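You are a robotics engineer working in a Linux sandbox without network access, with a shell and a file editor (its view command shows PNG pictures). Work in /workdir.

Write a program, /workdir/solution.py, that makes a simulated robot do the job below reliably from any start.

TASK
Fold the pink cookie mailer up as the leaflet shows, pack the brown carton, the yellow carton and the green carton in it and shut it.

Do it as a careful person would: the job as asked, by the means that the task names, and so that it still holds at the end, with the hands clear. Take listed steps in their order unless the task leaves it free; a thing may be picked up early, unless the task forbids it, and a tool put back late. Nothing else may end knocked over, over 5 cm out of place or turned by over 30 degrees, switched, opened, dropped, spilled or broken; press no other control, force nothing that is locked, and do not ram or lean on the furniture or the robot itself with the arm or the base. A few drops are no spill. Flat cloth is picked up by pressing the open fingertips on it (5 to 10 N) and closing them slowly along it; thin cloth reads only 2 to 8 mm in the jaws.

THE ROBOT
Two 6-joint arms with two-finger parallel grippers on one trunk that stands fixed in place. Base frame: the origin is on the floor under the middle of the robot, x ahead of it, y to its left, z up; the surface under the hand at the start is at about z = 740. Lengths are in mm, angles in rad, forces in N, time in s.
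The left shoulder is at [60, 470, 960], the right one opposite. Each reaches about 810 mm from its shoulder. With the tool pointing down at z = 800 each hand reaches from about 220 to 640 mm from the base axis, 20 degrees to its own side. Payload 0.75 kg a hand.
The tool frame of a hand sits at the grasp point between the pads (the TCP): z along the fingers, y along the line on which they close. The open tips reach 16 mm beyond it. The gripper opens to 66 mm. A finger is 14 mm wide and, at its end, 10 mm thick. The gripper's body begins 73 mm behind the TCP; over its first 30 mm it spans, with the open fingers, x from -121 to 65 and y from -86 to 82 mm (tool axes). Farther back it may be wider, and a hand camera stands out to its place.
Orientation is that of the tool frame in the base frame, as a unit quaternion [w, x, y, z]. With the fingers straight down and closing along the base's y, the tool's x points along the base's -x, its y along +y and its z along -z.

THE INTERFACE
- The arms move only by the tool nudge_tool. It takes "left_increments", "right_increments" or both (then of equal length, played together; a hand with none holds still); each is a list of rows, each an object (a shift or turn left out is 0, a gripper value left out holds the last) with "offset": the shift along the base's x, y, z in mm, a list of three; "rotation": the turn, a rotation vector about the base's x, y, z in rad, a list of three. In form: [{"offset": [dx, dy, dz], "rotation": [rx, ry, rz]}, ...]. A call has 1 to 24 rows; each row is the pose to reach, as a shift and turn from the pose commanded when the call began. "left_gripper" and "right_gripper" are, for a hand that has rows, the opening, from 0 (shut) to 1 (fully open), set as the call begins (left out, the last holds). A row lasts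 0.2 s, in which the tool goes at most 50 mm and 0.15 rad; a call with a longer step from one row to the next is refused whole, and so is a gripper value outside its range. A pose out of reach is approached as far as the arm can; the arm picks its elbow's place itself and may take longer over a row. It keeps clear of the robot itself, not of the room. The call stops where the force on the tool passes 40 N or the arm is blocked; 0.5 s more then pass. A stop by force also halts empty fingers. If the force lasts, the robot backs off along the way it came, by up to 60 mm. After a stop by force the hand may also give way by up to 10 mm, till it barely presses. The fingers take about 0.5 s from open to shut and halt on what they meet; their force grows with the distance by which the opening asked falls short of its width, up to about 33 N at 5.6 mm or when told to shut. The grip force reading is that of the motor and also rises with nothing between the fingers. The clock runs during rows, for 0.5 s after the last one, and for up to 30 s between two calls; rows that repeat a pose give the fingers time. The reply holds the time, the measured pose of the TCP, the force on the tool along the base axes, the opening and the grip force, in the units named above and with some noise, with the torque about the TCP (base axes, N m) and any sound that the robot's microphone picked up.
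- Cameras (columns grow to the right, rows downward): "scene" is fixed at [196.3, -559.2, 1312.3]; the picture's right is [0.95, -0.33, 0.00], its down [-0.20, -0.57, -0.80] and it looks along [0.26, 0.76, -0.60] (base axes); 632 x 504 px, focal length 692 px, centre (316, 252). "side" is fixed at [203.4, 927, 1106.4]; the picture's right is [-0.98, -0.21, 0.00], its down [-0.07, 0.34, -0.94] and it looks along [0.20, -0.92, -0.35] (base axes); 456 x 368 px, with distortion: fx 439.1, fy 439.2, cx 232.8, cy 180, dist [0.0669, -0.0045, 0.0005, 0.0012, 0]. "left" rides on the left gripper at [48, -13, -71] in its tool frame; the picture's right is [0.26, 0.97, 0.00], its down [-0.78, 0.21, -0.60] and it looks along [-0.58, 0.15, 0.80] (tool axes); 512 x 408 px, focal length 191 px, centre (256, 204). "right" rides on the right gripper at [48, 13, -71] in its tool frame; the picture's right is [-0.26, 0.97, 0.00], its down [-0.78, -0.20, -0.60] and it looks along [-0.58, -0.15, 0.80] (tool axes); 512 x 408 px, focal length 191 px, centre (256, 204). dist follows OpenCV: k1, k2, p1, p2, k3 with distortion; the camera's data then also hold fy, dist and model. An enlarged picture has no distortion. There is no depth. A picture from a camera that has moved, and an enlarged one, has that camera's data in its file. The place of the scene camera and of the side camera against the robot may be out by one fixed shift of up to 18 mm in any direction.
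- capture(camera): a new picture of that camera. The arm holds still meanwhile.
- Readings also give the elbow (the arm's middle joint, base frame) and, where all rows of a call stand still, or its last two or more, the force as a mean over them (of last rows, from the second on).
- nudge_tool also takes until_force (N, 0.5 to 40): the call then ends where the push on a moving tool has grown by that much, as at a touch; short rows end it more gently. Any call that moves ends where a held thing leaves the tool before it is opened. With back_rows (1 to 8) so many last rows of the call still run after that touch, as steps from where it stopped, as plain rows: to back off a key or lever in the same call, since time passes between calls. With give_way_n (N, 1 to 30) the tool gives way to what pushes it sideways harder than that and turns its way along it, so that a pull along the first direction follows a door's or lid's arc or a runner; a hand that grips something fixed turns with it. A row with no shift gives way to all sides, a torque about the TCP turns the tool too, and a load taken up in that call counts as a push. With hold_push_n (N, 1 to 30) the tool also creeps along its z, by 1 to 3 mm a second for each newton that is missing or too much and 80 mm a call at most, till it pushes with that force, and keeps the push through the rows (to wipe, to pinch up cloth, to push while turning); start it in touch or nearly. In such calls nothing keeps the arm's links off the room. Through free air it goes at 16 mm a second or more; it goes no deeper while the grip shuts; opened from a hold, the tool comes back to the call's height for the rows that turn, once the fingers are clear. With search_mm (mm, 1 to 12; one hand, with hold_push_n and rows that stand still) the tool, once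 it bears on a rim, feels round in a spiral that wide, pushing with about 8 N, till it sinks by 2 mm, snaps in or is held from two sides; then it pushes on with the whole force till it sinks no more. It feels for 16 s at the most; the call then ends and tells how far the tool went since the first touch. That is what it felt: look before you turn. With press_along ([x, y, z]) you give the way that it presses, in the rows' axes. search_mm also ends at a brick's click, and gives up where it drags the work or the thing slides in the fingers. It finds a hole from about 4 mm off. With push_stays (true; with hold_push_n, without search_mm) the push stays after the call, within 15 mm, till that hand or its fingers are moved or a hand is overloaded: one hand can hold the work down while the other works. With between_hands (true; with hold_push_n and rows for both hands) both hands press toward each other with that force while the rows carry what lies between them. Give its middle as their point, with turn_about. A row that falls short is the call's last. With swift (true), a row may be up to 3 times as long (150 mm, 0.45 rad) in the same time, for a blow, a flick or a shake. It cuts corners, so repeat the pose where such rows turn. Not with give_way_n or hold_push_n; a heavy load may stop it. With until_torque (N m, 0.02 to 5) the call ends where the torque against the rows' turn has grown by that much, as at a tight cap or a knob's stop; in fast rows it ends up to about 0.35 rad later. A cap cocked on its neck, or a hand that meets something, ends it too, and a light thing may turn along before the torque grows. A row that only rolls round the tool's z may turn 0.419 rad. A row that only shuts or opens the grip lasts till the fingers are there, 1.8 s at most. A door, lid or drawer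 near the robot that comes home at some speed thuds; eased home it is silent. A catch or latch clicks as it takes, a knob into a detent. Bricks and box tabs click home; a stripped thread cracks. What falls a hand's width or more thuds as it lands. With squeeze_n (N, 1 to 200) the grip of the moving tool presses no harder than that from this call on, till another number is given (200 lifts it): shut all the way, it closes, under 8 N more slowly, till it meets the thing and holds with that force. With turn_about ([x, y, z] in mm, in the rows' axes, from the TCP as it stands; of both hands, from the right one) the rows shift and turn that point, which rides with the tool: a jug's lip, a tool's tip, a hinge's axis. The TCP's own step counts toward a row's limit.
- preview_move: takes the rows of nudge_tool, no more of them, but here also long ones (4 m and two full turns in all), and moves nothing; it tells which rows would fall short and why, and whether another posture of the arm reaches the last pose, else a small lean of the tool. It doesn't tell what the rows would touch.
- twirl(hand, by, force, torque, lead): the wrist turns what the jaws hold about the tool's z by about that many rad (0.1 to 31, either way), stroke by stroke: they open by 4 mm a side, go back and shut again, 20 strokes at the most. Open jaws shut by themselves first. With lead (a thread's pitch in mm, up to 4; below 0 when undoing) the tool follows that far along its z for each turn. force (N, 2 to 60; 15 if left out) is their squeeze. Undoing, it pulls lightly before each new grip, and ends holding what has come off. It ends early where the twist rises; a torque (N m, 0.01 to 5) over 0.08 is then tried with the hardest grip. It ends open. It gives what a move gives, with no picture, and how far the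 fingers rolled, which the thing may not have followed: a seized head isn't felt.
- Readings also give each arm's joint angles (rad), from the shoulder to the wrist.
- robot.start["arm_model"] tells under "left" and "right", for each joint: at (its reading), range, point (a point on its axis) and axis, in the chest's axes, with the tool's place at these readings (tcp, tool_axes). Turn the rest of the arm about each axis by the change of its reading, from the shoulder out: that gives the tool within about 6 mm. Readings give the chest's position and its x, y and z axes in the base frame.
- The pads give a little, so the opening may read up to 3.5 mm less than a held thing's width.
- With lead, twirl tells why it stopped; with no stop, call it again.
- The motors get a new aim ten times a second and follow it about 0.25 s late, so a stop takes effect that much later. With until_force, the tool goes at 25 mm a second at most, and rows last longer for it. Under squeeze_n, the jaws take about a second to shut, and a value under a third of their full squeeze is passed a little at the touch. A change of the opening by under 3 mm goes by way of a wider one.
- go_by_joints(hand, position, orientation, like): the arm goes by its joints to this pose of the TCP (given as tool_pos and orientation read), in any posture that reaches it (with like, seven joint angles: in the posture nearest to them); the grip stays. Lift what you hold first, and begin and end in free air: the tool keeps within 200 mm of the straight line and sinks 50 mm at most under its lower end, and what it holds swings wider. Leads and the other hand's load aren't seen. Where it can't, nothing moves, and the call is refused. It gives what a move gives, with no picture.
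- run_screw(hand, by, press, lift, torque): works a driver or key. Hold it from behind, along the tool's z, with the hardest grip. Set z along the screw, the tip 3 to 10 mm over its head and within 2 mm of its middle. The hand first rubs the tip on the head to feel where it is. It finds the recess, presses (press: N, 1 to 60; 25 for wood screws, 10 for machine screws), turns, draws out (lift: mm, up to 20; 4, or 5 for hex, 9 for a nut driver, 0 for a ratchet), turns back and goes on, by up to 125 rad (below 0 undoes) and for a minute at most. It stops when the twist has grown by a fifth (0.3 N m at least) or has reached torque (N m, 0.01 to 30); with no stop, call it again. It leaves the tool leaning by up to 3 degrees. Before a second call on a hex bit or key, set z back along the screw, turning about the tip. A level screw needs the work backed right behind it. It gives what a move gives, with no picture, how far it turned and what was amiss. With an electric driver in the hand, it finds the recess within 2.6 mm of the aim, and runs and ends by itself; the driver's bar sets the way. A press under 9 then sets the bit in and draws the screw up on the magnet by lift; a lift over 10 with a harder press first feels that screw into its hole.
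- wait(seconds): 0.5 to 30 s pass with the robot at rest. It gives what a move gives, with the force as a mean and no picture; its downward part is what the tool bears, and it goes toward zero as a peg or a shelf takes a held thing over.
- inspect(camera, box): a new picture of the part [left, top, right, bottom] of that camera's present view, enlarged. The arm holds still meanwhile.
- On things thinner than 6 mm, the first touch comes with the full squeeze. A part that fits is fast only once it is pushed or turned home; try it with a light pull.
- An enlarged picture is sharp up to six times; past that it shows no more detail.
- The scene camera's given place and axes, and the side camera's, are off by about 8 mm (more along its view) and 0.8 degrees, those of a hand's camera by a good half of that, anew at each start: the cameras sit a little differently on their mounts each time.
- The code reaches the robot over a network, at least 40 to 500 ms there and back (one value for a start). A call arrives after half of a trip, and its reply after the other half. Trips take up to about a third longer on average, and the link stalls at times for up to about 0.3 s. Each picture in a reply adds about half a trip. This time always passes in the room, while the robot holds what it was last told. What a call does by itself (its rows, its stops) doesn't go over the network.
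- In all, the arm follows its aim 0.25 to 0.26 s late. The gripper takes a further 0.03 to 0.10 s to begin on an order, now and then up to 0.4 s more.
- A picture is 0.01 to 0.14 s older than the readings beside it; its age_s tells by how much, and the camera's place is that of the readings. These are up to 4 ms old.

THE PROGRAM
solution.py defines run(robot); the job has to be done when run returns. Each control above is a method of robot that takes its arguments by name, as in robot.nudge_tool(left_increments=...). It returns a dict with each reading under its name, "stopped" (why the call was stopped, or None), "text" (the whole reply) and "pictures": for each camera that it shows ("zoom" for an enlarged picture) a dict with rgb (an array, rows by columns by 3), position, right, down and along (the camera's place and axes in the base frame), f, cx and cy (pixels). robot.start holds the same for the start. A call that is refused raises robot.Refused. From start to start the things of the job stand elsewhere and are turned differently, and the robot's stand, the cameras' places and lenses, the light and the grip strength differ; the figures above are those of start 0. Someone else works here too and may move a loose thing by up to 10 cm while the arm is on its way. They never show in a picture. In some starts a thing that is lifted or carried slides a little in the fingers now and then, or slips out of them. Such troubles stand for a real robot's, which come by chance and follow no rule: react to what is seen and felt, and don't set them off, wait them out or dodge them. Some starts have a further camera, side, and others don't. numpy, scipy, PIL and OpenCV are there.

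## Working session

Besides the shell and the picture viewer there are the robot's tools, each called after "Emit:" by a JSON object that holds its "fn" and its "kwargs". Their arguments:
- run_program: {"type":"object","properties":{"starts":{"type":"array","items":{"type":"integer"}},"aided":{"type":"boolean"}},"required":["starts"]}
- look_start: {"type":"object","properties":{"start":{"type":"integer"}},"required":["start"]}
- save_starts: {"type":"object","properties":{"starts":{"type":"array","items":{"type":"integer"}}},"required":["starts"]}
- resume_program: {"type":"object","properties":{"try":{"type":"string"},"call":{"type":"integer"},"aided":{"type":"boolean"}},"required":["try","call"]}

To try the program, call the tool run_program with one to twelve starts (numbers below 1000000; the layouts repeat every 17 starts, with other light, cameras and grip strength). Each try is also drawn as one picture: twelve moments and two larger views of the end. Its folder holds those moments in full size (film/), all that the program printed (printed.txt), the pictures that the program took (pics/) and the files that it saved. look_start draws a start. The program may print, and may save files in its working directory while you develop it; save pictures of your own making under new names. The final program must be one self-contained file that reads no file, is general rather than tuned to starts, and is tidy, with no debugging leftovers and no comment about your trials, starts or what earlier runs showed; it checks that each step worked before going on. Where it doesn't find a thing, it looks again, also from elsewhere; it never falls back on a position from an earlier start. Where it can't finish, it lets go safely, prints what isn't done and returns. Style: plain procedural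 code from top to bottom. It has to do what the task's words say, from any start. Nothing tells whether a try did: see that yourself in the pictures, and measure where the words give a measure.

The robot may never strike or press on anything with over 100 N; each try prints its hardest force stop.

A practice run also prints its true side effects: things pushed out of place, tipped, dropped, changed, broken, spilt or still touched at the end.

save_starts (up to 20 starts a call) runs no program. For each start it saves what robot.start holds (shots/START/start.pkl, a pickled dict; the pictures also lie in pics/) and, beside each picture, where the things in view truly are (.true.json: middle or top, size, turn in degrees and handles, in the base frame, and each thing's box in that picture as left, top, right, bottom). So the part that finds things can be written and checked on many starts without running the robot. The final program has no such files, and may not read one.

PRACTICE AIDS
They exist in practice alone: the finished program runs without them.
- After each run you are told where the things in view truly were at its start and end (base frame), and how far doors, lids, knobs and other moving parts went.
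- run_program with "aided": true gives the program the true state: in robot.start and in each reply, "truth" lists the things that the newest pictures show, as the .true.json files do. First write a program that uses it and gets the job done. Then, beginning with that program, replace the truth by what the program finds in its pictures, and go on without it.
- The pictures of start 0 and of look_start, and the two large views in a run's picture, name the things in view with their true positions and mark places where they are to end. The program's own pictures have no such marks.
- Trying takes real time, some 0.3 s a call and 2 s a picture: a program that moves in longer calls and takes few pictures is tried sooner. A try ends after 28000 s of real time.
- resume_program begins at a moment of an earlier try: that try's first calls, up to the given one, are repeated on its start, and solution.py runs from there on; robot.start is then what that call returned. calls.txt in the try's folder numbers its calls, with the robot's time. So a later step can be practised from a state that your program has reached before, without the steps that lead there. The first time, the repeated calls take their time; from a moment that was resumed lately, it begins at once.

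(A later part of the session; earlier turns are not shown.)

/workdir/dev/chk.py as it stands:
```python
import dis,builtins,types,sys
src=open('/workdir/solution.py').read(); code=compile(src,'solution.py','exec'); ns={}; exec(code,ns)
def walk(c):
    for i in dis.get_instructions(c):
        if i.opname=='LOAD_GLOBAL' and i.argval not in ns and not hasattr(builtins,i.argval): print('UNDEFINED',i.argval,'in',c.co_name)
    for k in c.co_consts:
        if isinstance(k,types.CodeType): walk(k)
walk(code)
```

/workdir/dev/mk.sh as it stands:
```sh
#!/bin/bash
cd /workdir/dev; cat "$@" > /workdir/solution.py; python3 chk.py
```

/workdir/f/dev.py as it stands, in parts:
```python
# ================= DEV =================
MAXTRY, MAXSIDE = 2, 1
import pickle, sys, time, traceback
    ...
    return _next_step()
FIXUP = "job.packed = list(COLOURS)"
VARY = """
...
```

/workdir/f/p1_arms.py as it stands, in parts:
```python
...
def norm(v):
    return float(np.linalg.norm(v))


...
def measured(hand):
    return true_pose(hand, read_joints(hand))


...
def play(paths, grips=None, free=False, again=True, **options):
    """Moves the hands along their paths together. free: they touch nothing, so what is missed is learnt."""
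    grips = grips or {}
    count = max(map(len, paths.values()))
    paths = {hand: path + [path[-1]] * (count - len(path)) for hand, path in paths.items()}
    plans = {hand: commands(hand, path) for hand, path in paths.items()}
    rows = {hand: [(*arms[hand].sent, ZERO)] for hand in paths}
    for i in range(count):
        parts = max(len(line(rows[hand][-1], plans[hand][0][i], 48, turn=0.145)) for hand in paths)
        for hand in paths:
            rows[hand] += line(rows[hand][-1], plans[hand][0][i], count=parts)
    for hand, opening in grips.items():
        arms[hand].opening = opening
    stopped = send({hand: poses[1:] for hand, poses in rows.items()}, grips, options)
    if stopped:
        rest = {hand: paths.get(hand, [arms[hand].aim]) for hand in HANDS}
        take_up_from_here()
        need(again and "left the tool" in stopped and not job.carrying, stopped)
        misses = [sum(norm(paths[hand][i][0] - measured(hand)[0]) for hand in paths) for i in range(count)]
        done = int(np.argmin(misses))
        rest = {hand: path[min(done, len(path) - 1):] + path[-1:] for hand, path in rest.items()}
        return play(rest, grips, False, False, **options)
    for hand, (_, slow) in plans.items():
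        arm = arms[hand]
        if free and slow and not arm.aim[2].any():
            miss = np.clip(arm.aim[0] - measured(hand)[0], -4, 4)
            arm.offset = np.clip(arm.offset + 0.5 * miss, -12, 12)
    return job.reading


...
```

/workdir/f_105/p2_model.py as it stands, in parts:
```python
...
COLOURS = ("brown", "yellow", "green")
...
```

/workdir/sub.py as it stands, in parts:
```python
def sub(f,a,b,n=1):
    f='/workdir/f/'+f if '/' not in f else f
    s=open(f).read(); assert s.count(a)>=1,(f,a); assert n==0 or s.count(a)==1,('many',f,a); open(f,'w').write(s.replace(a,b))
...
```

View /workdir/runs/108_start8/film.png

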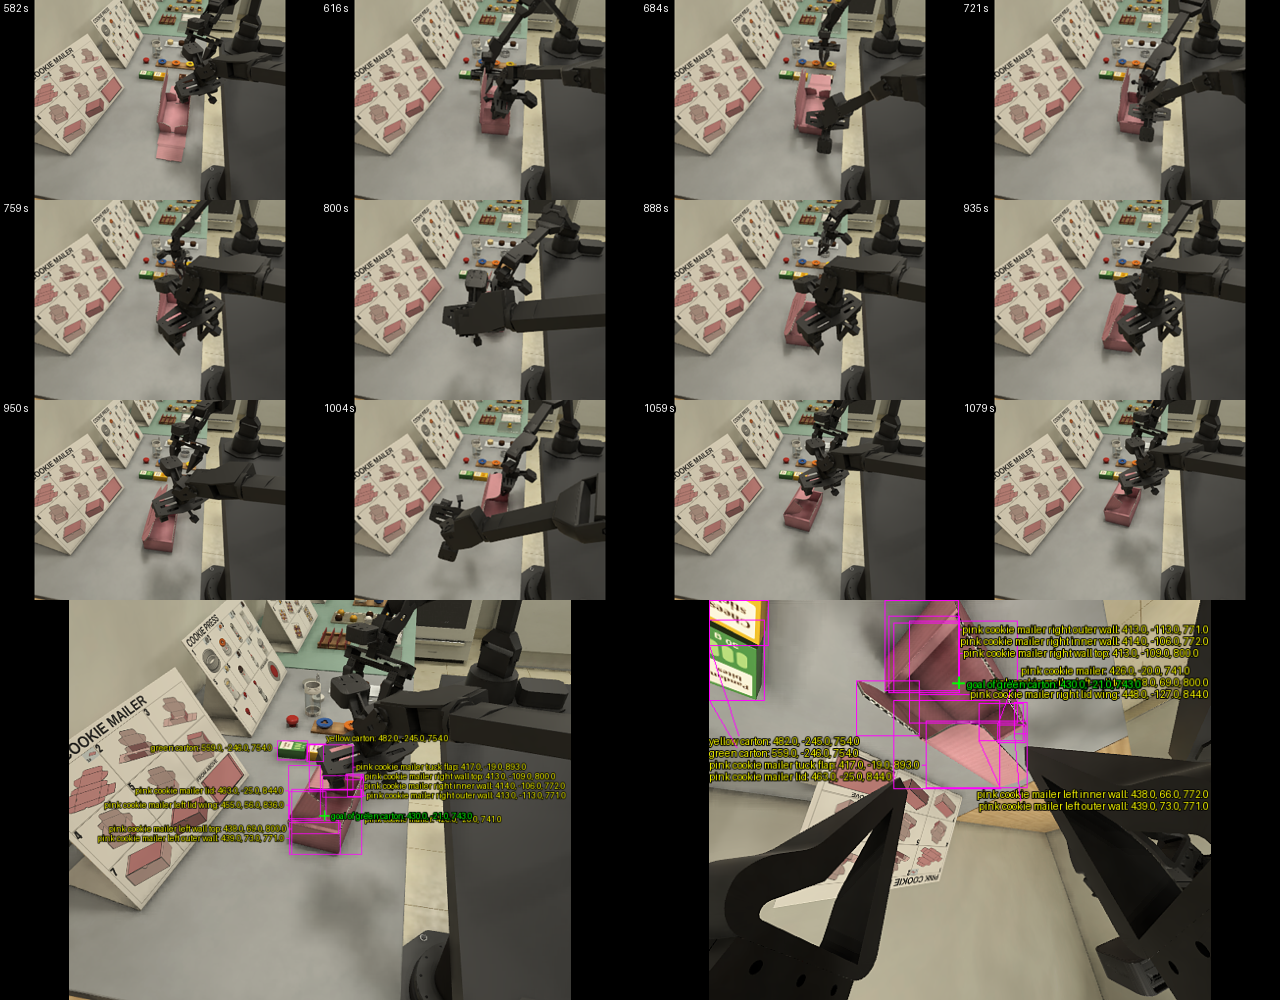

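Emit:
{"fn": "save_starts", "kwargs": {"starts": [17,18,19,20,23,24,27,28,31,33,32,30]}}

```text
shots/17: start.pkl, pics/000_scene.true.json, pics/000_right.true.json, pics/000_left.true.json, pics/000_side.true.json
shots/18: start.pkl, pics/000_scene.true.json, pics/000_right.true.json, pics/000_left.true.json, pics/000_side.true.json
shots/19: start.pkl, pics/000_scene.true.json, pics/000_right.true.json, pics/000_left.true.json, pics/000_side.true.json
shots/20: start.pkl, pics/000_scene.true.json, pics/000_right.true.json, pics/000_left.true.json, pics/000_side.true.json
shots/23: start.pkl, pics/000_scene.true.json, pics/000_right.true.json, pics/000_left.true.json, pics/000_side.true.json
shots/24: start.pkl, pics/000_scene.true.json, pics/000_right.true.json, pics/000_left.true.json, pics/000_side.true.json
shots/27: start.pkl, pics/000_scene.true.json, pics/000_right.true.json, pics/000_left.true.json, pics/000_side.true.json
shots/28: start.pkl, pics/000_scene.true.json, pics/000_right.true.json, pics/000_left.true.json, pics/000_side.true.json
shots/31: start.pkl, pics/000_scene.true.json, pics/000_right.true.json, pics/000_left.true.json, pics/000_side.true.json
shots/33: start.pkl, pics/000_scene.true.json, pics/000_right.true.json, pics/000_left.true.json, pics/000_side.true.json
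shots/32: start.pkl, pics/000_scene.true.json, pics/000_right.true.json, pics/000_left.true.json, pics/000_side.true.json
shots/30: start.pkl, pics/000_scene.true.json, pics/000_right.true.json, pics/000_left.true.json, pics/000_side.true.json
```

```bash
cd /workdir && python3 - <<'E'
from sub import *
sub('p1_arms.py','''        if free and slow and not arm.aim[2].any():
            miss = np.clip(arm.aim[0] - measured(hand)[0], -4, 4)
            arm.offset = np.clip(arm.offset + 0.5 * miss, -12, 12)
''','''        if free and not arm.aim[2].any():
            miss = arm.aim[0] - measured(hand)[0]
            arm.lost |= norm(miss) > 14
            arm.offset = np.clip(arm.offset + 0.5 * slow * np.clip(miss, -4, 4), -12, 12)
''')
sub('dev.py','FIXUP = "job.packed = list(COLOURS)"','FIXUP = "pass"')
sub('dev.py','MAXTRY, MAXSIDE = 2, 1','MAXTRY, MAXSIDE = 3, 2')
E
for s in 17 18 19 20 23 24 27 28 31 33 32 30; do echo -n "$s:$(ls shots/$s/pics | grep -c 'side.png') "; done; echo; (for s in 0 1 2 3 6 7; do python3 dev/mock2.py $s fold_ears > /tmp/m$s.txt 2>&1; done &  for s in 10 11 14 16 15 13; do python3 dev/mock2.py $s fold_ears > /tmp/m$s.txt 2>&1; done; wait); for s in 0 1 2 3 6 7 10 11 14 16 15 13; do echo "== $s"; grep -v "^  " /tmp/m$s.txt | cut -c1-150 | grep -v "calibrate\|crease_front\|fold_ears" | tr '\n' ';'; echo; grep "REACH" /tmp/m$s.txt | cut -c1-110 | head -3; done
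```

```text
17:1 18:1 19:1 20:1 23:1 24:1 27:1 28:1 31:1 33:1 32:1 30:1 
== 0
14 set_aside ('yellow', 'brown', 'green') ;47 set_aside ('brown', 'green') ;73 set_aside ('green',) ;101 slide_blank () {'brown': [290.0, -250.0, 0.0], 'yellow': [380.0, -250.0, 0.0], 'green': [470.0, -250.0, 0.0]};125 raise_front_and_back () ;mock time 270 s, calls 118, pics 2;
== 1
13 set_aside ('yellow', 'brown', 'green') ;39 set_aside ('brown', 'green') ;65 set_aside ('green',) ;92 slide_blank () {'brown': [380.0, -250.0, 0.0], 'yellow': [290.0, -250.0, 0.0], 'green': [470.0, -250.0, 0.0]};114 raise_front_and_back () ;mock time 259 s, calls 117, pics 2;
== 2
12 set_aside ('green', 'brown', 'yellow') ;39 set_aside ('brown', 'yellow') ;67 set_aside ('yellow',) ;95 slide_blank () {'brown': [560.0, -250.0, 0.0], 'yellow': [470.0, -250.0, 0.0], 'green': [380.0, -250.0, 0.0]};118 raise_front_and_back () ;mock time 263 s, calls 117, pics 2;
   REACH take_carton:1855<set_aside:1892 right 3 4 [0.7, 1.14, 0.68, -0.12, 1.03, -2.76]
   REACH take_carton:1857<set_aside:1892 right 0 1 [0.7, 1.14, 0.68, -0.12, 1.03, -2.76]
   REACH take_carton:1858<set_aside:1892 right 0 1 [0.7, 1.14, 0.68, -0.12, 1.03, -2.76]
== 3
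13 set_aside ('yellow', 'brown', 'green') ;42 set_aside ('brown', 'green') ;68 set_aside ('green',) ;95 slide_blank () {'brown': [290.0, -250.0, 0.0], 'yellow': [380.0, -250.0, 0.0], 'green': [560.0, -250.0, 0.0]};125 raise_front_and_back () ;mock time 269 s, calls 118, pics 2;
   REACH take_carton:1855<set_aside:1892 right 3 4 [0.83, 1.14, 0.71, -0.15, 0.91, -2.06]
   REACH take_carton:1857<set_aside:1892 right 0 1 [0.83, 1.14, 0.71, -0.15, 0.91, -2.06]
   REACH take_carton:1858<set_aside:1892 right 0 1 [0.83, 1.14, 0.71, -0.15, 0.91, -2.06]
== 6
12 set_aside ('green', 'brown', 'yellow') ;39 set_aside ('brown', 'yellow') ;69 set_aside ('yellow',) ;99 slide_blank () {'brown': [470.0, -250.0, 0.0], 'yellow': [380.0, -250.0, 0.0], 'green': [560.0, -250.0, 0.0]};125 raise_front_and_back () ;mock time 269 s, calls 117, pics 2;
== 7
12 set_aside ('green', 'yellow') ;39 set_aside ('yellow',) ;72 slide_blank () {'brown': [500.0, -305.0, 78.0], 'yellow': [290.0, -250.0, 0.0], 'green': [380.0, -250.0, 0.0]};97 raise_front_and_back () ;mock time 241 s, calls 103, pics 2;
== 10
12 set_aside ('yellow', 'brown') ;38 set_aside ('brown',) ;71 slide_blank () {'brown': [470.0, -250.0, 0.0], 'yellow': [380.0, -250.0, 0.0], 'green': [592.0, -113.0, -72.0]};97 raise_front_and_back () ;mock time 242 s, calls 103, pics 2;
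== 11
12 set_aside ('brown', 'green') ;40 set_aside ('green',) ;67 slide_blank () {'brown': [380.0, -250.0, 0.0], 'yellow': [542.0, -311.0, 15.0], 'green': [290.0, -250.0, 0.0]};92 raise_front_and_back () ;mock time 236 s, calls 102, pics 2;
== 14
12 set_aside ('brown', 'green', 'yellow') ;38 set_aside ('green', 'yellow') ;65 set_aside ('yellow',) ;105 slide_blank () {'brown': [470.0, -250.0, 0.0], 'yellow': [560.0, -250.0, 0.0], 'green': [290.0, -250.0, 0.0]};130 raise_front_and_back () ;mock time 274 s, calls 119, pics 2;
== 16
13 set_aside ('brown', 'yellow', 'green') ;41 set_aside ('yellow', 'green') ;73 set_aside ('green',) ;101 slide_blank () {'brown': [470.0, -250.0, 0.0], 'yellow': [380.0, -250.0, 0.0], 'green': [560.0, -250.0, 0.0]};134 raise_front_and_back () ;mock time 278 s, calls 120, pics 2;
== 15
12 set_aside ('yellow', 'brown', 'green') ;46 set_aside ('brown', 'green') ;78 set_aside ('green',) ;118 slide_blank () {'brown': [470.0, -250.0, 0.0], 'yellow': [380.0, -250.0, 0.0], 'green': [560.0, -250.0, 0.0]};141 raise_front_and_back () ;mock time 286 s, calls 121, pics 2;
== 13
12 set_aside ('yellow', 'brown') ;48 set_aside ('brown',) ;80 slide_blank () {'brown': [290.0, -250.0, 0.0], 'yellow': [470.0, -250.0, 0.0], 'green': [592.0, -176.0, 104.0]};111 raise_front_and_back () ;mock time 256 s, calls 105, pics 2;
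```

```bash
cd /workdir && cat > solution.py <<'E'
import time
def run(robot):
    t = time.time(); robot.wait(seconds=15); print(time.strftime("%H:%M:%S", time.gmtime(t)), round(time.time() - t))
E
```

```text
(no output)
```

Emit:
{"fn": "run_program", "kwargs": {"starts": [0,0,1,1,2,2,3,3,4,4,5,5]}}

```text
start 0: the program ran to its end; ended at 16 s after 1 calls; force stops 0; side effects: none; picture: runs/110_start0/film.png
truly, at the start (base frame, mm): pink cookie mailer middle [286.0, 252.0, 741.0], turned -81.0 degrees; brown carton middle [331.0, -70.0, 754.0], turned 148.0 degrees; pink cookie mailer inside top [290.0, 253.0, 743.0], turned -81.0 degrees; yellow carton middle [350.0, -159.0, 754.0], turned 72.0 degrees; green carton middle [485.0, -68.0, 754.0], turned -68.0 degrees; pink cookie mailer back wall middle [365.0, 266.0, 741.0], turned to -0.0 degrees (shut 90.0, open 0.0); pink cookie mailer lid middle [443.0, 279.0, 741.0], turned to -0.0 degrees (shut 90.0, open 0.0); pink cookie mailer left lid wing middle [426.0, 380.0, 741.0], turned to 0.0 degrees (shut 90.0, open 0.0); pink cookie mailer left back ear middle [345.0, 376.0, 741.0], turned to 0.0 degrees (shut 90.0, open 0.0); pink cookie mailer tuck flap middle [517.0, 291.0, 741.0], turned to -0.0 degrees (shut 90.0, open 0.0); pink cookie mailer left outer wall middle [266.0, 373.0, 741.0], turned to -0.0 degrees (shut 90.0, open 0.0); pink cookie mailer right lid wing middle [460.0, 177.0, 741.0], turned to 0.0 degrees (shut 90.0, open 0.0); pink cookie mailer right back ear middle [382.0, 155.0, 741.0], turned to 0.0 degrees (shut 90.0, open 0.0); pink cookie mailer left wall top middle [260.0, 405.0, 741.0], turned to -0.0 degrees (shut 90.0, open 0.0); pink cookie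 mailer left inner wall middle [255.0, 436.0, 741.0], turned to -0.0 degrees (shut 90.0, open 0.0); pink cookie mailer right outer wall middle [306.0, 132.0, 741.0], turned to -0.0 degrees (shut 90.0, open 0.0)
truly, at the end (base frame, mm): pink cookie mailer middle [286.0, 252.0, 741.0], turned -81.0 degrees; brown carton middle [331.0, -70.0, 754.0], turned 148.0 degrees; pink cookie mailer inside top [290.0, 253.0, 743.0], turned -81.0 degrees; yellow carton middle [350.0, -159.0, 754.0], turned 72.0 degrees; green carton middle [485.0, -68.0, 754.0], turned -68.0 degrees; pink cookie mailer back wall middle [365.0, 266.0, 741.0], turned to -0.0 degrees (shut 90.0, open 0.0); pink cookie mailer lid middle [443.0, 279.0, 741.0], turned to -0.0 degrees (shut 90.0, open 0.0); pink cookie mailer left lid wing middle [426.0, 380.0, 741.0], turned to 0.0 degrees (shut 90.0, open 0.0); pink cookie mailer left back ear middle [345.0, 376.0, 741.0], turned to 0.0 degrees (shut 90.0, open 0.0); pink cookie mailer tuck flap middle [517.0, 291.0, 741.0], turned to -0.0 degrees (shut 90.0, open 0.0); pink cookie mailer left outer wall middle [266.0, 373.0, 741.0], turned to -0.0 degrees (shut 90.0, open 0.0); pink cookie mailer right lid wing middle [460.0, 177.0, 741.0], turned to 0.0 degrees (shut 90.0, open 0.0); pink cookie mailer right back ear middle [382.0, 155.0, 741.0], turned to 0.0 degrees (shut 90.0, open 0.0); pink cookie mailer left wall top middle [260.0, 405.0, 741.0], turned to -0.0 degrees (shut 90.0, open 0.0); pink cookie mailer left inner wall middle [255.0, 436.0, 741.0], turned to -0.0 degrees (shut 90.0, open 0.0); pink cookie mailer right outer wall middle [306.0, 132.0, 741.0], turned to -0.0 degrees (shut 90.0, open 0.0)
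truly, parts that move: pink cookie mailer back wall turns from 90 (shut) to 0 (open) degrees: -0 at the start, -0 to -0 on the way, -0 at the end; pink cookie mailer lid turns from 90 (shut) to 0 (open) degrees: -0 at the start, -0 to -0 on the way, -0 at the end; pink cookie mailer left lid wing turns from 90 (shut) to 0 (open) degrees: 0 at the start, 0 to 0 on the way, 0 at the end; pink cookie mailer left back ear turns from 90 (shut) to 0 (open) degrees: 0 at the start, 0 to 0 on the way, 0 at the end; pink cookie mailer tuck flap turns from 90 (shut) to 0 (open) degrees: -0 at the start, -0 to -0 on the way, -0 at the end; pink cookie mailer left outer wall turns from 90 (shut) to 0 (open) degrees: -0 at the start, -0 to -0 on the way, -0 at the end; pink cookie mailer right lid wing turns from 90 (shut) to 0 (open) degrees: 0 at the start, 0 to 0 on the way, 0 at the end; pink cookie mailer right back ear turns from 90 (shut) to 0 (open) degrees: 0 at the start, 0 to 0 on the way, 0 at the end
01:03:49 13

start 1: the program ran to its end; ended at 16 s after 1 calls; force stops 0; side effects: none; picture: runs/110_start1/film.png
truly, at the start (base frame, mm): pink cookie mailer middle [309.0, 154.0, 741.0], turned -75.0 degrees; brown carton middle [279.0, -114.0, 754.0], turned -33.0 degrees; pink cookie mailer inside top [312.0, 155.0, 743.0], turned -75.0 degrees; yellow carton middle [332.0, -209.0, 754.0], turned 101.0 degrees; green carton middle [393.0, -110.0, 754.0], turned -100.0 degrees; pink cookie mailer right inner wall middle [356.0, -27.0, 741.0], turned to -0.0 degrees (shut 90.0, open 0.0); pink cookie mailer back wall middle [387.0, 174.0, 741.0], turned to -0.0 degrees (shut 90.0, open 0.0); pink cookie mailer right wall top middle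 [348.0, 4.0, 741.0], turned to -0.0 degrees (shut 90.0, open 0.0); pink cookie mailer lid middle [463.0, 194.0, 741.0], turned to -0.0 degrees (shut 90.0, open 0.0); pink cookie mailer left back ear middle [357.0, 282.0, 741.0], turned to 0.0 degrees (shut 90.0, open 0.0); pink cookie mailer left lid wing middle [437.0, 294.0, 741.0], turned to 0.0 degrees (shut 90.0, open 0.0); pink cookie mailer left outer wall middle [277.0, 272.0, 741.0], turned to -0.0 degrees (shut 90.0, open 0.0); pink cookie mailer right outer wall middle [340.0, 35.0, 741.0], turned to -0.0 degrees (shut 90.0, open 0.0); pink cookie mailer right front ear middle [261.0, 25.0, 741.0], turned to -0.0 degrees (shut 90.0, open 0.0); pink cookie mailer right back ear middle [414.0, 65.0, 741.0], turned to 0.0 degrees (shut 90.0, open 0.0); pink cookie mailer left wall top middle [269.0, 303.0, 741.0], turned to -0.0 degrees (shut 90.0, open 0.0)
truly, at the end (base frame, mm): pink cookie mailer middle [309.0, 154.0, 741.0], turned -75.0 degrees; brown carton middle [279.0, -114.0, 754.0], turned -33.0 degrees; pink cookie mailer inside top [312.0, 155.0, 743.0], turned -75.0 degrees; yellow carton middle [332.0, -209.0, 754.0], turned 101.0 degrees; green carton middle [393.0, -110.0, 754.0], turned -100.0 degrees; pink cookie mailer right inner wall middle [356.0, -27.0, 741.0], turned to -0.0 degrees (shut 90.0, open 0.0); pink cookie mailer back wall middle [387.0, 174.0, 741.0], turned to -0.0 degrees (shut 90.0, open 0.0); pink cookie mailer right wall top middle [348.0, 4.0, 741.0], turned to -0.0 degrees (shut 90.0, open 0.0); pink cookie mailer lid middle [463.0, 194.0, 741.0], turned to -0.0 degrees (shut 90.0, open 0.0); pink cookie mailer left back ear middle [357.0, 282.0, 741.0], turned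 to 0.0 degrees (shut 90.0, open 0.0); pink cookie mailer left lid wing middle [437.0, 294.0, 741.0], turned to 0.0 degrees (shut 90.0, open 0.0); pink cookie mailer left outer wall middle [277.0, 272.0, 741.0], turned to -0.0 degrees (shut 90.0, open 0.0); pink cookie mailer right outer wall middle [340.0, 35.0, 741.0], turned to -0.0 degrees (shut 90.0, open 0.0); pink cookie mailer right front ear middle [261.0, 25.0, 741.0], turned to -0.0 degrees (shut 90.0, open 0.0); pink cookie mailer right back ear middle [414.0, 65.0, 741.0], turned to 0.0 degrees (shut 90.0, open 0.0); pink cookie mailer right lid wing middle [489.0, 94.0, 741.0], turned to 0.0 degrees (shut 90.0, open 0.0)
truly, parts that move: pink cookie mailer right inner wall turns from 90 (shut) to 0 (open) degrees: -0 at the start, -0 to -0 on the way, -0 at the end; pink cookie mailer back wall turns from 90 (shut) to 0 (open) degrees: -0 at the start, -0 to -0 on the way, -0 at the end; pink cookie mailer right wall top turns from 90 (shut) to 0 (open) degrees: -0 at the start, -0 to -0 on the way, -0 at the end; pink cookie mailer lid turns from 90 (shut) to 0 (open) degrees: -0 at the start, -0 to -0 on the way, -0 at the end; pink cookie mailer left back ear turns from 90 (shut) to 0 (open) degrees: 0 at the start, 0 to 0 on the way, 0 at the end; pink cookie mailer left lid wing turns from 90 (shut) to 0 (open) degrees: 0 at the start, 0 to 0 on the way, 0 at the end; pink cookie mailer left outer wall turns from 90 (shut) to 0 (open) degrees: -0 at the start, -0 to -0 on the way, -0 at the end; pink cookie mailer right outer wall turns from 90 (shut) to 0 (open) degrees: -0 at the start, -0 to -0 on the way, -0 at the end
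01:03:22 14

start 2: the program ran to its end; ended at 16 s after 1 calls; force stops 0; side effects: none; picture: runs/110_start2/film.png
truly, at the start (base frame, mm): pink cookie mailer middle [308.0, 140.0, 741.0], turned -82.0 degrees; brown carton middle [571.0, -67.0, 754.0], turned -69.0 degrees; pink cookie mailer inside top [312.0, 141.0, 743.0], turned -82.0 degrees; yellow carton middle [465.0, -67.0, 754.0], turned -70.0 degrees; green carton middle [393.0, -176.0, 754.0], turned -76.0 degrees; pink cookie mailer back wall middle [388.0, 151.0, 741.0], turned to -0.0 degrees (shut 90.0, open 0.0); pink cookie mailer left back ear middle [371.0, 262.0, 741.0], turned to 0.0 degrees (shut 90.0, open 0.0); pink cookie mailer lid middle [466.0, 162.0, 741.0], turned to -0.0 degrees (shut 90.0, open 0.0); pink cookie mailer left lid wing middle [452.0, 264.0, 741.0], turned to 0.0 degrees (shut 90.0, open 0.0); pink cookie mailer left outer wall middle [291.0, 261.0, 741.0], turned to -0.0 degrees (shut 90.0, open 0.0); pink cookie mailer left wall top middle [286.0, 293.0, 741.0], turned to -0.0 degrees (shut 90.0, open 0.0); pink cookie mailer right back ear middle [402.0, 40.0, 741.0], turned to 0.0 degrees (shut 90.0, open 0.0); pink cookie mailer front wall middle [228.0, 129.0, 741.0], turned to 0.0 degrees (shut 90.0, open 0.0); pink cookie mailer right lid wing middle [480.0, 60.0, 741.0], turned to 0.0 degrees (shut 90.0, open 0.0); pink cookie mailer tuck flap middle [540.0, 173.0, 741.0], turned to -0.0 degrees (shut 90.0, open 0.0); pink cookie mailer left inner wall middle [282.0, 325.0, 741.0], turned to -0.0 degrees (shut 90.0, open 0.0)
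truly, at the end (base frame, mm): pink cookie mailer middle [308.0, 140.0, 741.0], turned -82.0 degrees; brown carton middle [571.0, -67.0, 754.0], turned -69.0 degrees; pink cookie mailer inside top [312.0, 141.0, 743.0], turned -82.0 degrees; yellow carton middle [465.0, -67.0, 754.0], turned -70.0 degrees; green carton middle [393.0, -176.0, 754.0], turned -76.0 degrees; pink cookie mailer back wall middle [388.0, 151.0, 741.0], turned to -0.0 degrees (shut 90.0, open 0.0); pink cookie mailer left back ear middle [371.0, 262.0, 741.0], turned to 0.0 degrees (shut 90.0, open 0.0); pink cookie mailer lid middle [466.0, 162.0, 741.0], turned to -0.0 degrees (shut 90.0, open 0.0); pink cookie mailer left lid wing middle [452.0, 264.0, 741.0], turned to 0.0 degrees (shut 90.0, open 0.0); pink cookie mailer left outer wall middle [291.0, 261.0, 741.0], turned to -0.0 degrees (shut 90.0, open 0.0); pink cookie mailer left wall top middle [286.0, 293.0, 741.0], turned to -0.0 degrees (shut 90.0, open 0.0); pink cookie mailer right back ear middle [402.0, 40.0, 741.0], turned to 0.0 degrees (shut 90.0, open 0.0); pink cookie mailer front wall middle [228.0, 129.0, 741.0], turned to 0.0 degrees (shut 90.0, open 0.0); pink cookie mailer right lid wing middle [480.0, 60.0, 741.0], turned to 0.0 degrees (shut 90.0, open 0.0); pink cookie mailer tuck flap middle [540.0, 173.0, 741.0], turned to -0.0 degrees (shut 90.0, open 0.0); pink cookie mailer left inner wall middle [282.0, 325.0, 741.0], turned to -0.0 degrees (shut 90.0, open 0.0)
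truly, parts that move: pink cookie mailer back wall turns from 90 (shut) to 0 (open) degrees: -0 at the start, -0 to -0 on the way, -0 at the end; pink cookie mailer left back ear turns from 90 (shut) to 0 (open) degrees: 0 at the start, 0 to 0 on the way, 0 at the end; pink cookie mailer lid turns from 90 (shut) to 0 (open) degrees: -0 at the start, -0 to -0 on the way, -0 at the end; pink cookie mailer left lid wing turns from 90 (shut) to 0 (open) degrees: 0 at the start, 0 to 0 on the way, 0 at the end; pink cookie mailer left outer wall turns from 90 (shut) to 0 (open) degrees: -0 at the start, -0 to -0 on the way, -0 at the end; pink cookie mailer left wall top turns from 90 (shut) to 0 (open) degrees: -0 at the start, -0 to -0 on the way, -0 at the end; pink cookie mailer right back ear turns from 90 (shut) to 0 (open) degrees: 0 at the start, 0 to 0 on the way, 0 at the end; pink cookie mailer front wall turns from 90 (shut) to 0 (open) degrees: 0 at the start, 0 to 0 on the way, 0 at the end
01:03:22 12

start 3: the program ran to its end; ended at 16 s after 1 calls; force stops 0; side effects: none; picture: runs/110_start3/film.png
truly, at the start (base frame, mm): pink cookie mailer middle [344.0, 196.0, 741.0], turned -69.0 degrees; brown carton middle [339.0, -88.0, 754.0], turned 113.0 degrees; pink cookie mailer inside top [348.0, 197.0, 743.0], turned -69.0 degrees; yellow carton middle [408.0, -190.0, 754.0], turned -56.0 degrees; green carton middle [527.0, 6.0, 754.0], turned -98.0 degrees; pink cookie mailer right inner wall middle [410.0, 21.0, 741.0], turned to -0.0 degrees (shut 90.0, open 0.0); pink cookie mailer back wall middle [420.0, 224.0, 741.0], turned to -0.0 degrees (shut 90.0, open 0.0); pink cookie mailer right wall top middle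 [399.0, 51.0, 741.0], turned to -0.0 degrees (shut 90.0, open 0.0); pink cookie mailer right front ear middle [310.0, 63.0, 741.0], turned to -0.0 degrees (shut 90.0, open 0.0); pink cookie mailer right outer wall middle [388.0, 81.0, 741.0], turned to -0.0 degrees (shut 90.0, open 0.0); pink cookie mailer right back ear middle [458.0, 119.0, 741.0], turned to 0.0 degrees (shut 90.0, open 0.0); pink cookie mailer front wall middle [269.0, 168.0, 741.0], turned to 0.0 degrees (shut 90.0, open 0.0); pink cookie mailer lid middle [494.0, 252.0, 741.0], turned to -0.0 degrees (shut 90.0, open 0.0); pink cookie mailer left back ear middle [379.0, 329.0, 741.0], turned to 0.0 degrees (shut 90.0, open 0.0); pink cookie mailer left outer wall middle [301.0, 310.0, 741.0], turned to -0.0 degrees (shut 90.0, open 0.0); pink cookie mailer right lid wing middle [530.0, 156.0, 741.0], turned to 0.0 degrees (shut 90.0, open 0.0)
truly, at the end (base frame, mm): pink cookie mailer middle [344.0, 196.0, 741.0], turned -69.0 degrees; brown carton middle [339.0, -88.0, 754.0], turned 113.0 degrees; pink cookie mailer inside top [348.0, 197.0, 743.0], turned -69.0 degrees; yellow carton middle [408.0, -190.0, 754.0], turned -56.0 degrees; green carton middle [527.0, 6.0, 754.0], turned -98.0 degrees; pink cookie mailer right inner wall middle [410.0, 21.0, 741.0], turned to -0.0 degrees (shut 90.0, open 0.0); pink cookie mailer back wall middle [420.0, 224.0, 741.0], turned to -0.0 degrees (shut 90.0, open 0.0); pink cookie mailer right wall top middle [399.0, 51.0, 741.0], turned to -0.0 degrees (shut 90.0, open 0.0); pink cookie mailer right front ear middle [310.0, 63.0, 741.0], turned to -0.0 degrees (shut 90.0, open 0.0); pink cookie mailer right outer wall middle [388.0, 81.0, 741.0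], turned to -0.0 degrees (shut 90.0, open 0.0); pink cookie mailer front wall middle [269.0, 168.0, 741.0], turned to 0.0 degrees (shut 90.0, open 0.0); pink cookie mailer right back ear middle [458.0, 119.0, 741.0], turned to 0.0 degrees (shut 90.0, open 0.0); pink cookie mailer lid middle [494.0, 252.0, 741.0], turned to -0.0 degrees (shut 90.0, open 0.0); pink cookie mailer left back ear middle [379.0, 329.0, 741.0], turned to 0.0 degrees (shut 90.0, open 0.0); pink cookie mailer left outer wall middle [301.0, 310.0, 741.0], turned to -0.0 degrees (shut 90.0, open 0.0); pink cookie mailer right lid wing middle [530.0, 156.0, 741.0], turned to 0.0 degrees (shut 90.0, open 0.0)
truly, parts that move: pink cookie mailer right inner wall turns from 90 (shut) to 0 (open) degrees: -0 at the start, -0 to -0 on the way, -0 at the end; pink cookie mailer back wall turns from 90 (shut) to 0 (open) degrees: -0 at the start, -0 to -0 on the way, -0 at the end; pink cookie mailer right wall top turns from 90 (shut) to 0 (open) degrees: -0 at the start, -0 to -0 on the way, -0 at the end; pink cookie mailer right front ear turns from 90 (shut) to 0 (open) degrees: -0 at the start, -0 to -0 on the way, -0 at the end; pink cookie mailer right outer wall turns from 90 (shut) to 0 (open) degrees: -0 at the start, -0 to -0 on the way, -0 at the end; pink cookie mailer right back ear turns from 90 (shut) to 0 (open) degrees: 0 at the start, 0 to 0 on the way, 0 at the end; pink cookie mailer front wall turns from 90 (shut) to 0 (open) degrees: 0 at the start, 0 to 0 on the way, 0 at the end; pink cookie mailer lid turns from 90 (shut) to 0 (open) degrees: -0 at the start, -0 to -0 on the way, -0 at the end
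01:03:24 11

start 4: the program ran to its end; ended at 16 s after 1 calls; force stops 0; side effects: none; picture: runs/110_start4/film.png
truly, at the start (base frame, mm): pink cookie mailer middle [336.0, 144.0, 741.0], turned -115.0 degrees; brown carton middle [392.0, -70.0, 754.0], turned -112.0 degrees; pink cookie mailer inside top [340.0, 142.0, 743.0], turned -115.0 degrees; yellow carton middle [255.0, -121.0, 754.0], turned 94.0 degrees; green carton middle [455.0, -194.0, 754.0], turned 18.0 degrees; pink cookie mailer front wall middle [263.0, 178.0, 741.0], turned to 0.0 degrees (shut 90.0, open 0.0); pink cookie mailer right inner wall middle [258.0, -25.0, 741.0], turned to -0.0 degrees (shut 90.0, open 0.0); yellow flower disc middle [288.0, -336.0, 760.0], turned -90.0 degrees; orange star disc middle [368.0, -336.0, 760.0], turned -90.0 degrees; pink cookie mailer right wall top middle [271.0, 3.0, 741.0], turned to -0.0 degrees (shut 90.0, open 0.0); pink cookie mailer right back ear middle [361.0, 9.0, 741.0], turned to 0.0 degrees (shut 90.0, open 0.0); pink cookie mailer left front ear middle [311.0, 279.0, 741.0], turned to -0.0 degrees (shut 90.0, open 0.0); pink cookie mailer back wall middle [409.0, 110.0, 741.0], turned to -0.0 degrees (shut 90.0, open 0.0); pink cookie mailer left outer wall middle [387.0, 255.0, 741.0], turned to -0.0 degrees (shut 90.0, open 0.0); wooden disc rest middle [368.0, -336.0, 749.0], turned -90.0 degrees; pink cookie mailer right lid wing middle [438.0, -16.0, 741.0], turned to 0.0 degrees (shut 90.0, open 0.0)
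truly, at the end (base frame, mm): pink cookie mailer middle [336.0, 144.0, 741.0], turned -115.0 degrees; brown carton middle [392.0, -70.0, 754.0], turned -112.0 degrees; pink cookie mailer inside top [340.0, 142.0, 743.0], turned -115.0 degrees; yellow carton middle [255.0, -121.0, 754.0], turned 94.0 degrees; green carton middle [455.0, -194.0, 754.0], turned 18.0 degrees; pink cookie mailer front wall middle [263.0, 178.0, 741.0], turned to 0.0 degrees (shut 90.0, open 0.0); pink cookie mailer right inner wall middle [258.0, -25.0, 741.0], turned to -0.0 degrees (shut 90.0, open 0.0); yellow flower disc middle [288.0, -336.0, 760.0], turned -90.0 degrees; orange star disc middle [368.0, -336.0, 760.0], turned -90.0 degrees; pink cookie mailer right wall top middle [271.0, 3.0, 741.0], turned to -0.0 degrees (shut 90.0, open 0.0); pink cookie mailer right back ear middle [361.0, 9.0, 741.0], turned to 0.0 degrees (shut 90.0, open 0.0); pink cookie mailer left front ear middle [311.0, 279.0, 741.0], turned to -0.0 degrees (shut 90.0, open 0.0); pink cookie mailer back wall middle [409.0, 110.0, 741.0], turned to -0.0 degrees (shut 90.0, open 0.0); pink cookie mailer left outer wall middle [387.0, 255.0, 741.0], turned to -0.0 degrees (shut 90.0, open 0.0); wooden disc rest middle [368.0, -336.0, 749.0], turned -90.0 degrees; pink cookie mailer right lid wing middle [438.0, -16.0, 741.0], turned to 0.0 degrees (shut 90.0, open 0.0)
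truly, parts that move: pink cookie mailer front wall turns from 90 (shut) to 0 (open) degrees: 0 at the start, 0 to 0 on the way, 0 at the end; pink cookie mailer right inner wall turns from 90 (shut) to 0 (open) degrees: -0 at the start, -0 to -0 on the way, -0 at the end; pink cookie mailer right wall top turns from 90 (shut) to 0 (open) degrees: -0 at the start, -0 to -0 on the way, -0 at the end; pink cookie mailer right back ear turns from 90 (shut) to 0 (open) degrees: 0 at the start, 0 to 0 on the way, 0 at the end; pink cookie mailer left front ear turns from 90 (shut) to 0 (open) degrees: -0 at the start, -0 to -0 on the way, -0 at the end; pink cookie mailer back wall turns from 90 (shut) to 0 (open) degrees: -0 at the start, -0 to -0 on the way, -0 at the end; pink cookie mailer left outer wall turns from 90 (shut) to 0 (open) degrees: -0 at the start, -0 to -0 on the way, -0 at the end; pink cookie mailer right lid wing turns from 90 (shut) to 0 (open) degrees: 0 at the start, 0 to 0 on the way, 0 at the end
01:03:46 11

start 5: the program ran to its end; ended at 16 s after 1 calls; force stops 0; side effects: none; picture: runs/110_start5/film.png
truly, at the start (base frame, mm): pink cookie mailer middle [363.0, 147.0, 741.0], turned -102.0 degrees; brown carton middle [431.0, -146.0, 754.0], turned -90.0 degrees; pink cookie mailer inside top [367.0, 147.0, 743.0], turned -102.0 degrees; yellow carton middle [532.0, -99.0, 754.0], turned -154.0 degrees; green carton middle [478.0, -259.0, 754.0], turned -8.0 degrees; pink cookie mailer right outer wall middle [337.0, 28.0, 741.0], turned to -0.0 degrees (shut 90.0, open 0.0); pink cookie mailer front wall middle [285.0, 165.0, 741.0], turned to 0.0 degrees (shut 90.0, open 0.0); pink cookie mailer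 right front ear middle [262.0, 55.0, 741.0], turned to -0.0 degrees (shut 90.0, open 0.0); pink cookie mailer back wall middle [442.0, 130.0, 741.0], turned to -0.0 degrees (shut 90.0, open 0.0); pink cookie mailer right wall top middle [330.0, -4.0, 741.0], turned to -0.0 degrees (shut 90.0, open 0.0); pink cookie mailer right back ear middle [416.0, 21.0, 741.0], turned to 0.0 degrees (shut 90.0, open 0.0); pink cookie mailer right inner wall middle [323.0, -35.0, 741.0], turned to -0.0 degrees (shut 90.0, open 0.0); pink cookie mailer left outer wall middle [389.0, 267.0, 741.0], turned to -0.0 degrees (shut 90.0, open 0.0); pink cookie mailer left front ear middle [310.0, 274.0, 741.0], turned to -0.0 degrees (shut 90.0, open 0.0); pink cookie mailer lid middle [519.0, 113.0, 741.0], turned to -0.0 degrees (shut 90.0, open 0.0); pink cookie mailer right lid wing middle [497.0, 12.0, 741.0], turned to 0.0 degrees (shut 90.0, open 0.0)
truly, at the end (base frame, mm): pink cookie mailer middle [363.0, 147.0, 741.0], turned -102.0 degrees; brown carton middle [431.0, -146.0, 754.0], turned -90.0 degrees; pink cookie mailer inside top [367.0, 147.0, 743.0], turned -102.0 degrees; yellow carton middle [532.0, -99.0, 754.0], turned -154.0 degrees; green carton middle [478.0, -259.0, 754.0], turned -8.0 degrees; pink cookie mailer right outer wall middle [337.0, 28.0, 741.0], turned to -0.0 degrees (shut 90.0, open 0.0); pink cookie mailer front wall middle [285.0, 165.0, 741.0], turned to 0.0 degrees (shut 90.0, open 0.0); pink cookie mailer right front ear middle [262.0, 55.0, 741.0], turned to -0.0 degrees (shut 90.0, open 0.0); pink cookie mailer back wall middle [442.0, 130.0, 741.0], turned to -0.0 degrees (shut 90.0, open 0.0); pink cookie mailer right wall top middle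 [330.0, -4.0, 741.0], turned to -0.0 degrees (shut 90.0, open 0.0); pink cookie mailer right back ear middle [416.0, 21.0, 741.0], turned to 0.0 degrees (shut 90.0, open 0.0); pink cookie mailer right inner wall middle [323.0, -35.0, 741.0], turned to -0.0 degrees (shut 90.0, open 0.0); pink cookie mailer left outer wall middle [389.0, 267.0, 741.0], turned to -0.0 degrees (shut 90.0, open 0.0); pink cookie mailer left front ear middle [310.0, 274.0, 741.0], turned to -0.0 degrees (shut 90.0, open 0.0); pink cookie mailer lid middle [519.0, 113.0, 741.0], turned to -0.0 degrees (shut 90.0, open 0.0); pink cookie mailer right lid wing middle [497.0, 12.0, 741.0], turned to 0.0 degrees (shut 90.0, open 0.0)
truly, parts that move: pink cookie mailer right outer wall turns from 90 (shut) to 0 (open) degrees: -0 at the start, -0 to -0 on the way, -0 at the end; pink cookie mailer front wall turns from 90 (shut) to 0 (open) degrees: 0 at the start, 0 to 0 on the way, 0 at the end; pink cookie mailer right front ear turns from 90 (shut) to 0 (open) degrees: -0 at the start, -0 to -0 on the way, -0 at the end; pink cookie mailer back wall turns from 90 (shut) to 0 (open) degrees: -0 at the start, -0 to -0 on the way, -0 at the end; pink cookie mailer right wall top turns from 90 (shut) to 0 (open) degrees: -0 at the start, -0 to -0 on the way, -0 at the end; pink cookie mailer right back ear turns from 90 (shut) to 0 (open) degrees: 0 at the start, 0 to 0 on the way, 0 at the end; pink cookie mailer right inner wall turns from 90 (shut) to 0 (open) degrees: -0 at the start, -0 to -0 on the way, -0 at the end; pink cookie mailer left outer wall turns from 90 (shut) to 0 (open) degrees: -0 at the start, -0 to -0 on the way, -0 at the end
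01:03:24 13
```

```bash
cd /workdir && cat mk.sh && wc -l f/*.py && ls && ls -d run* tries* 2>/dev/null | head
```

```text
#!/bin/bash
# mk.sh [VISION=0/1] [RESUME path or -] [STOP step]   ;  mk.sh final
cd /workdir; cat f/p?_*.py > solution.py
if [ "$1" != final ]; then
  R=None; [ -n "$2" ] && [ "$2" != - ] && R="'/workdir/runs/$2'"
  echo -e "\nVISION, RESUME, STOP = ${1:-0}, $R, '$3'" >> solution.py; cat f/dev.py >> solution.py
fi
python3 dev/chk.py
   138 f/dev.py
   400 f/p1_arms.py
   166 f/p2_model.py
   336 f/p3_calib.py
   297 f/p4_look.py
   136 f/p4_mcartons.py
   451 f/p5_fold.py
   145 f/p6_pack.py
   197 f/p7_shut.py
    92 f/p8_run.py
  2358 total
__pycache__
dev
f
f_105
mk.sh
pics
runs
shots
solution.py
start0
sub.py
v
runs
```

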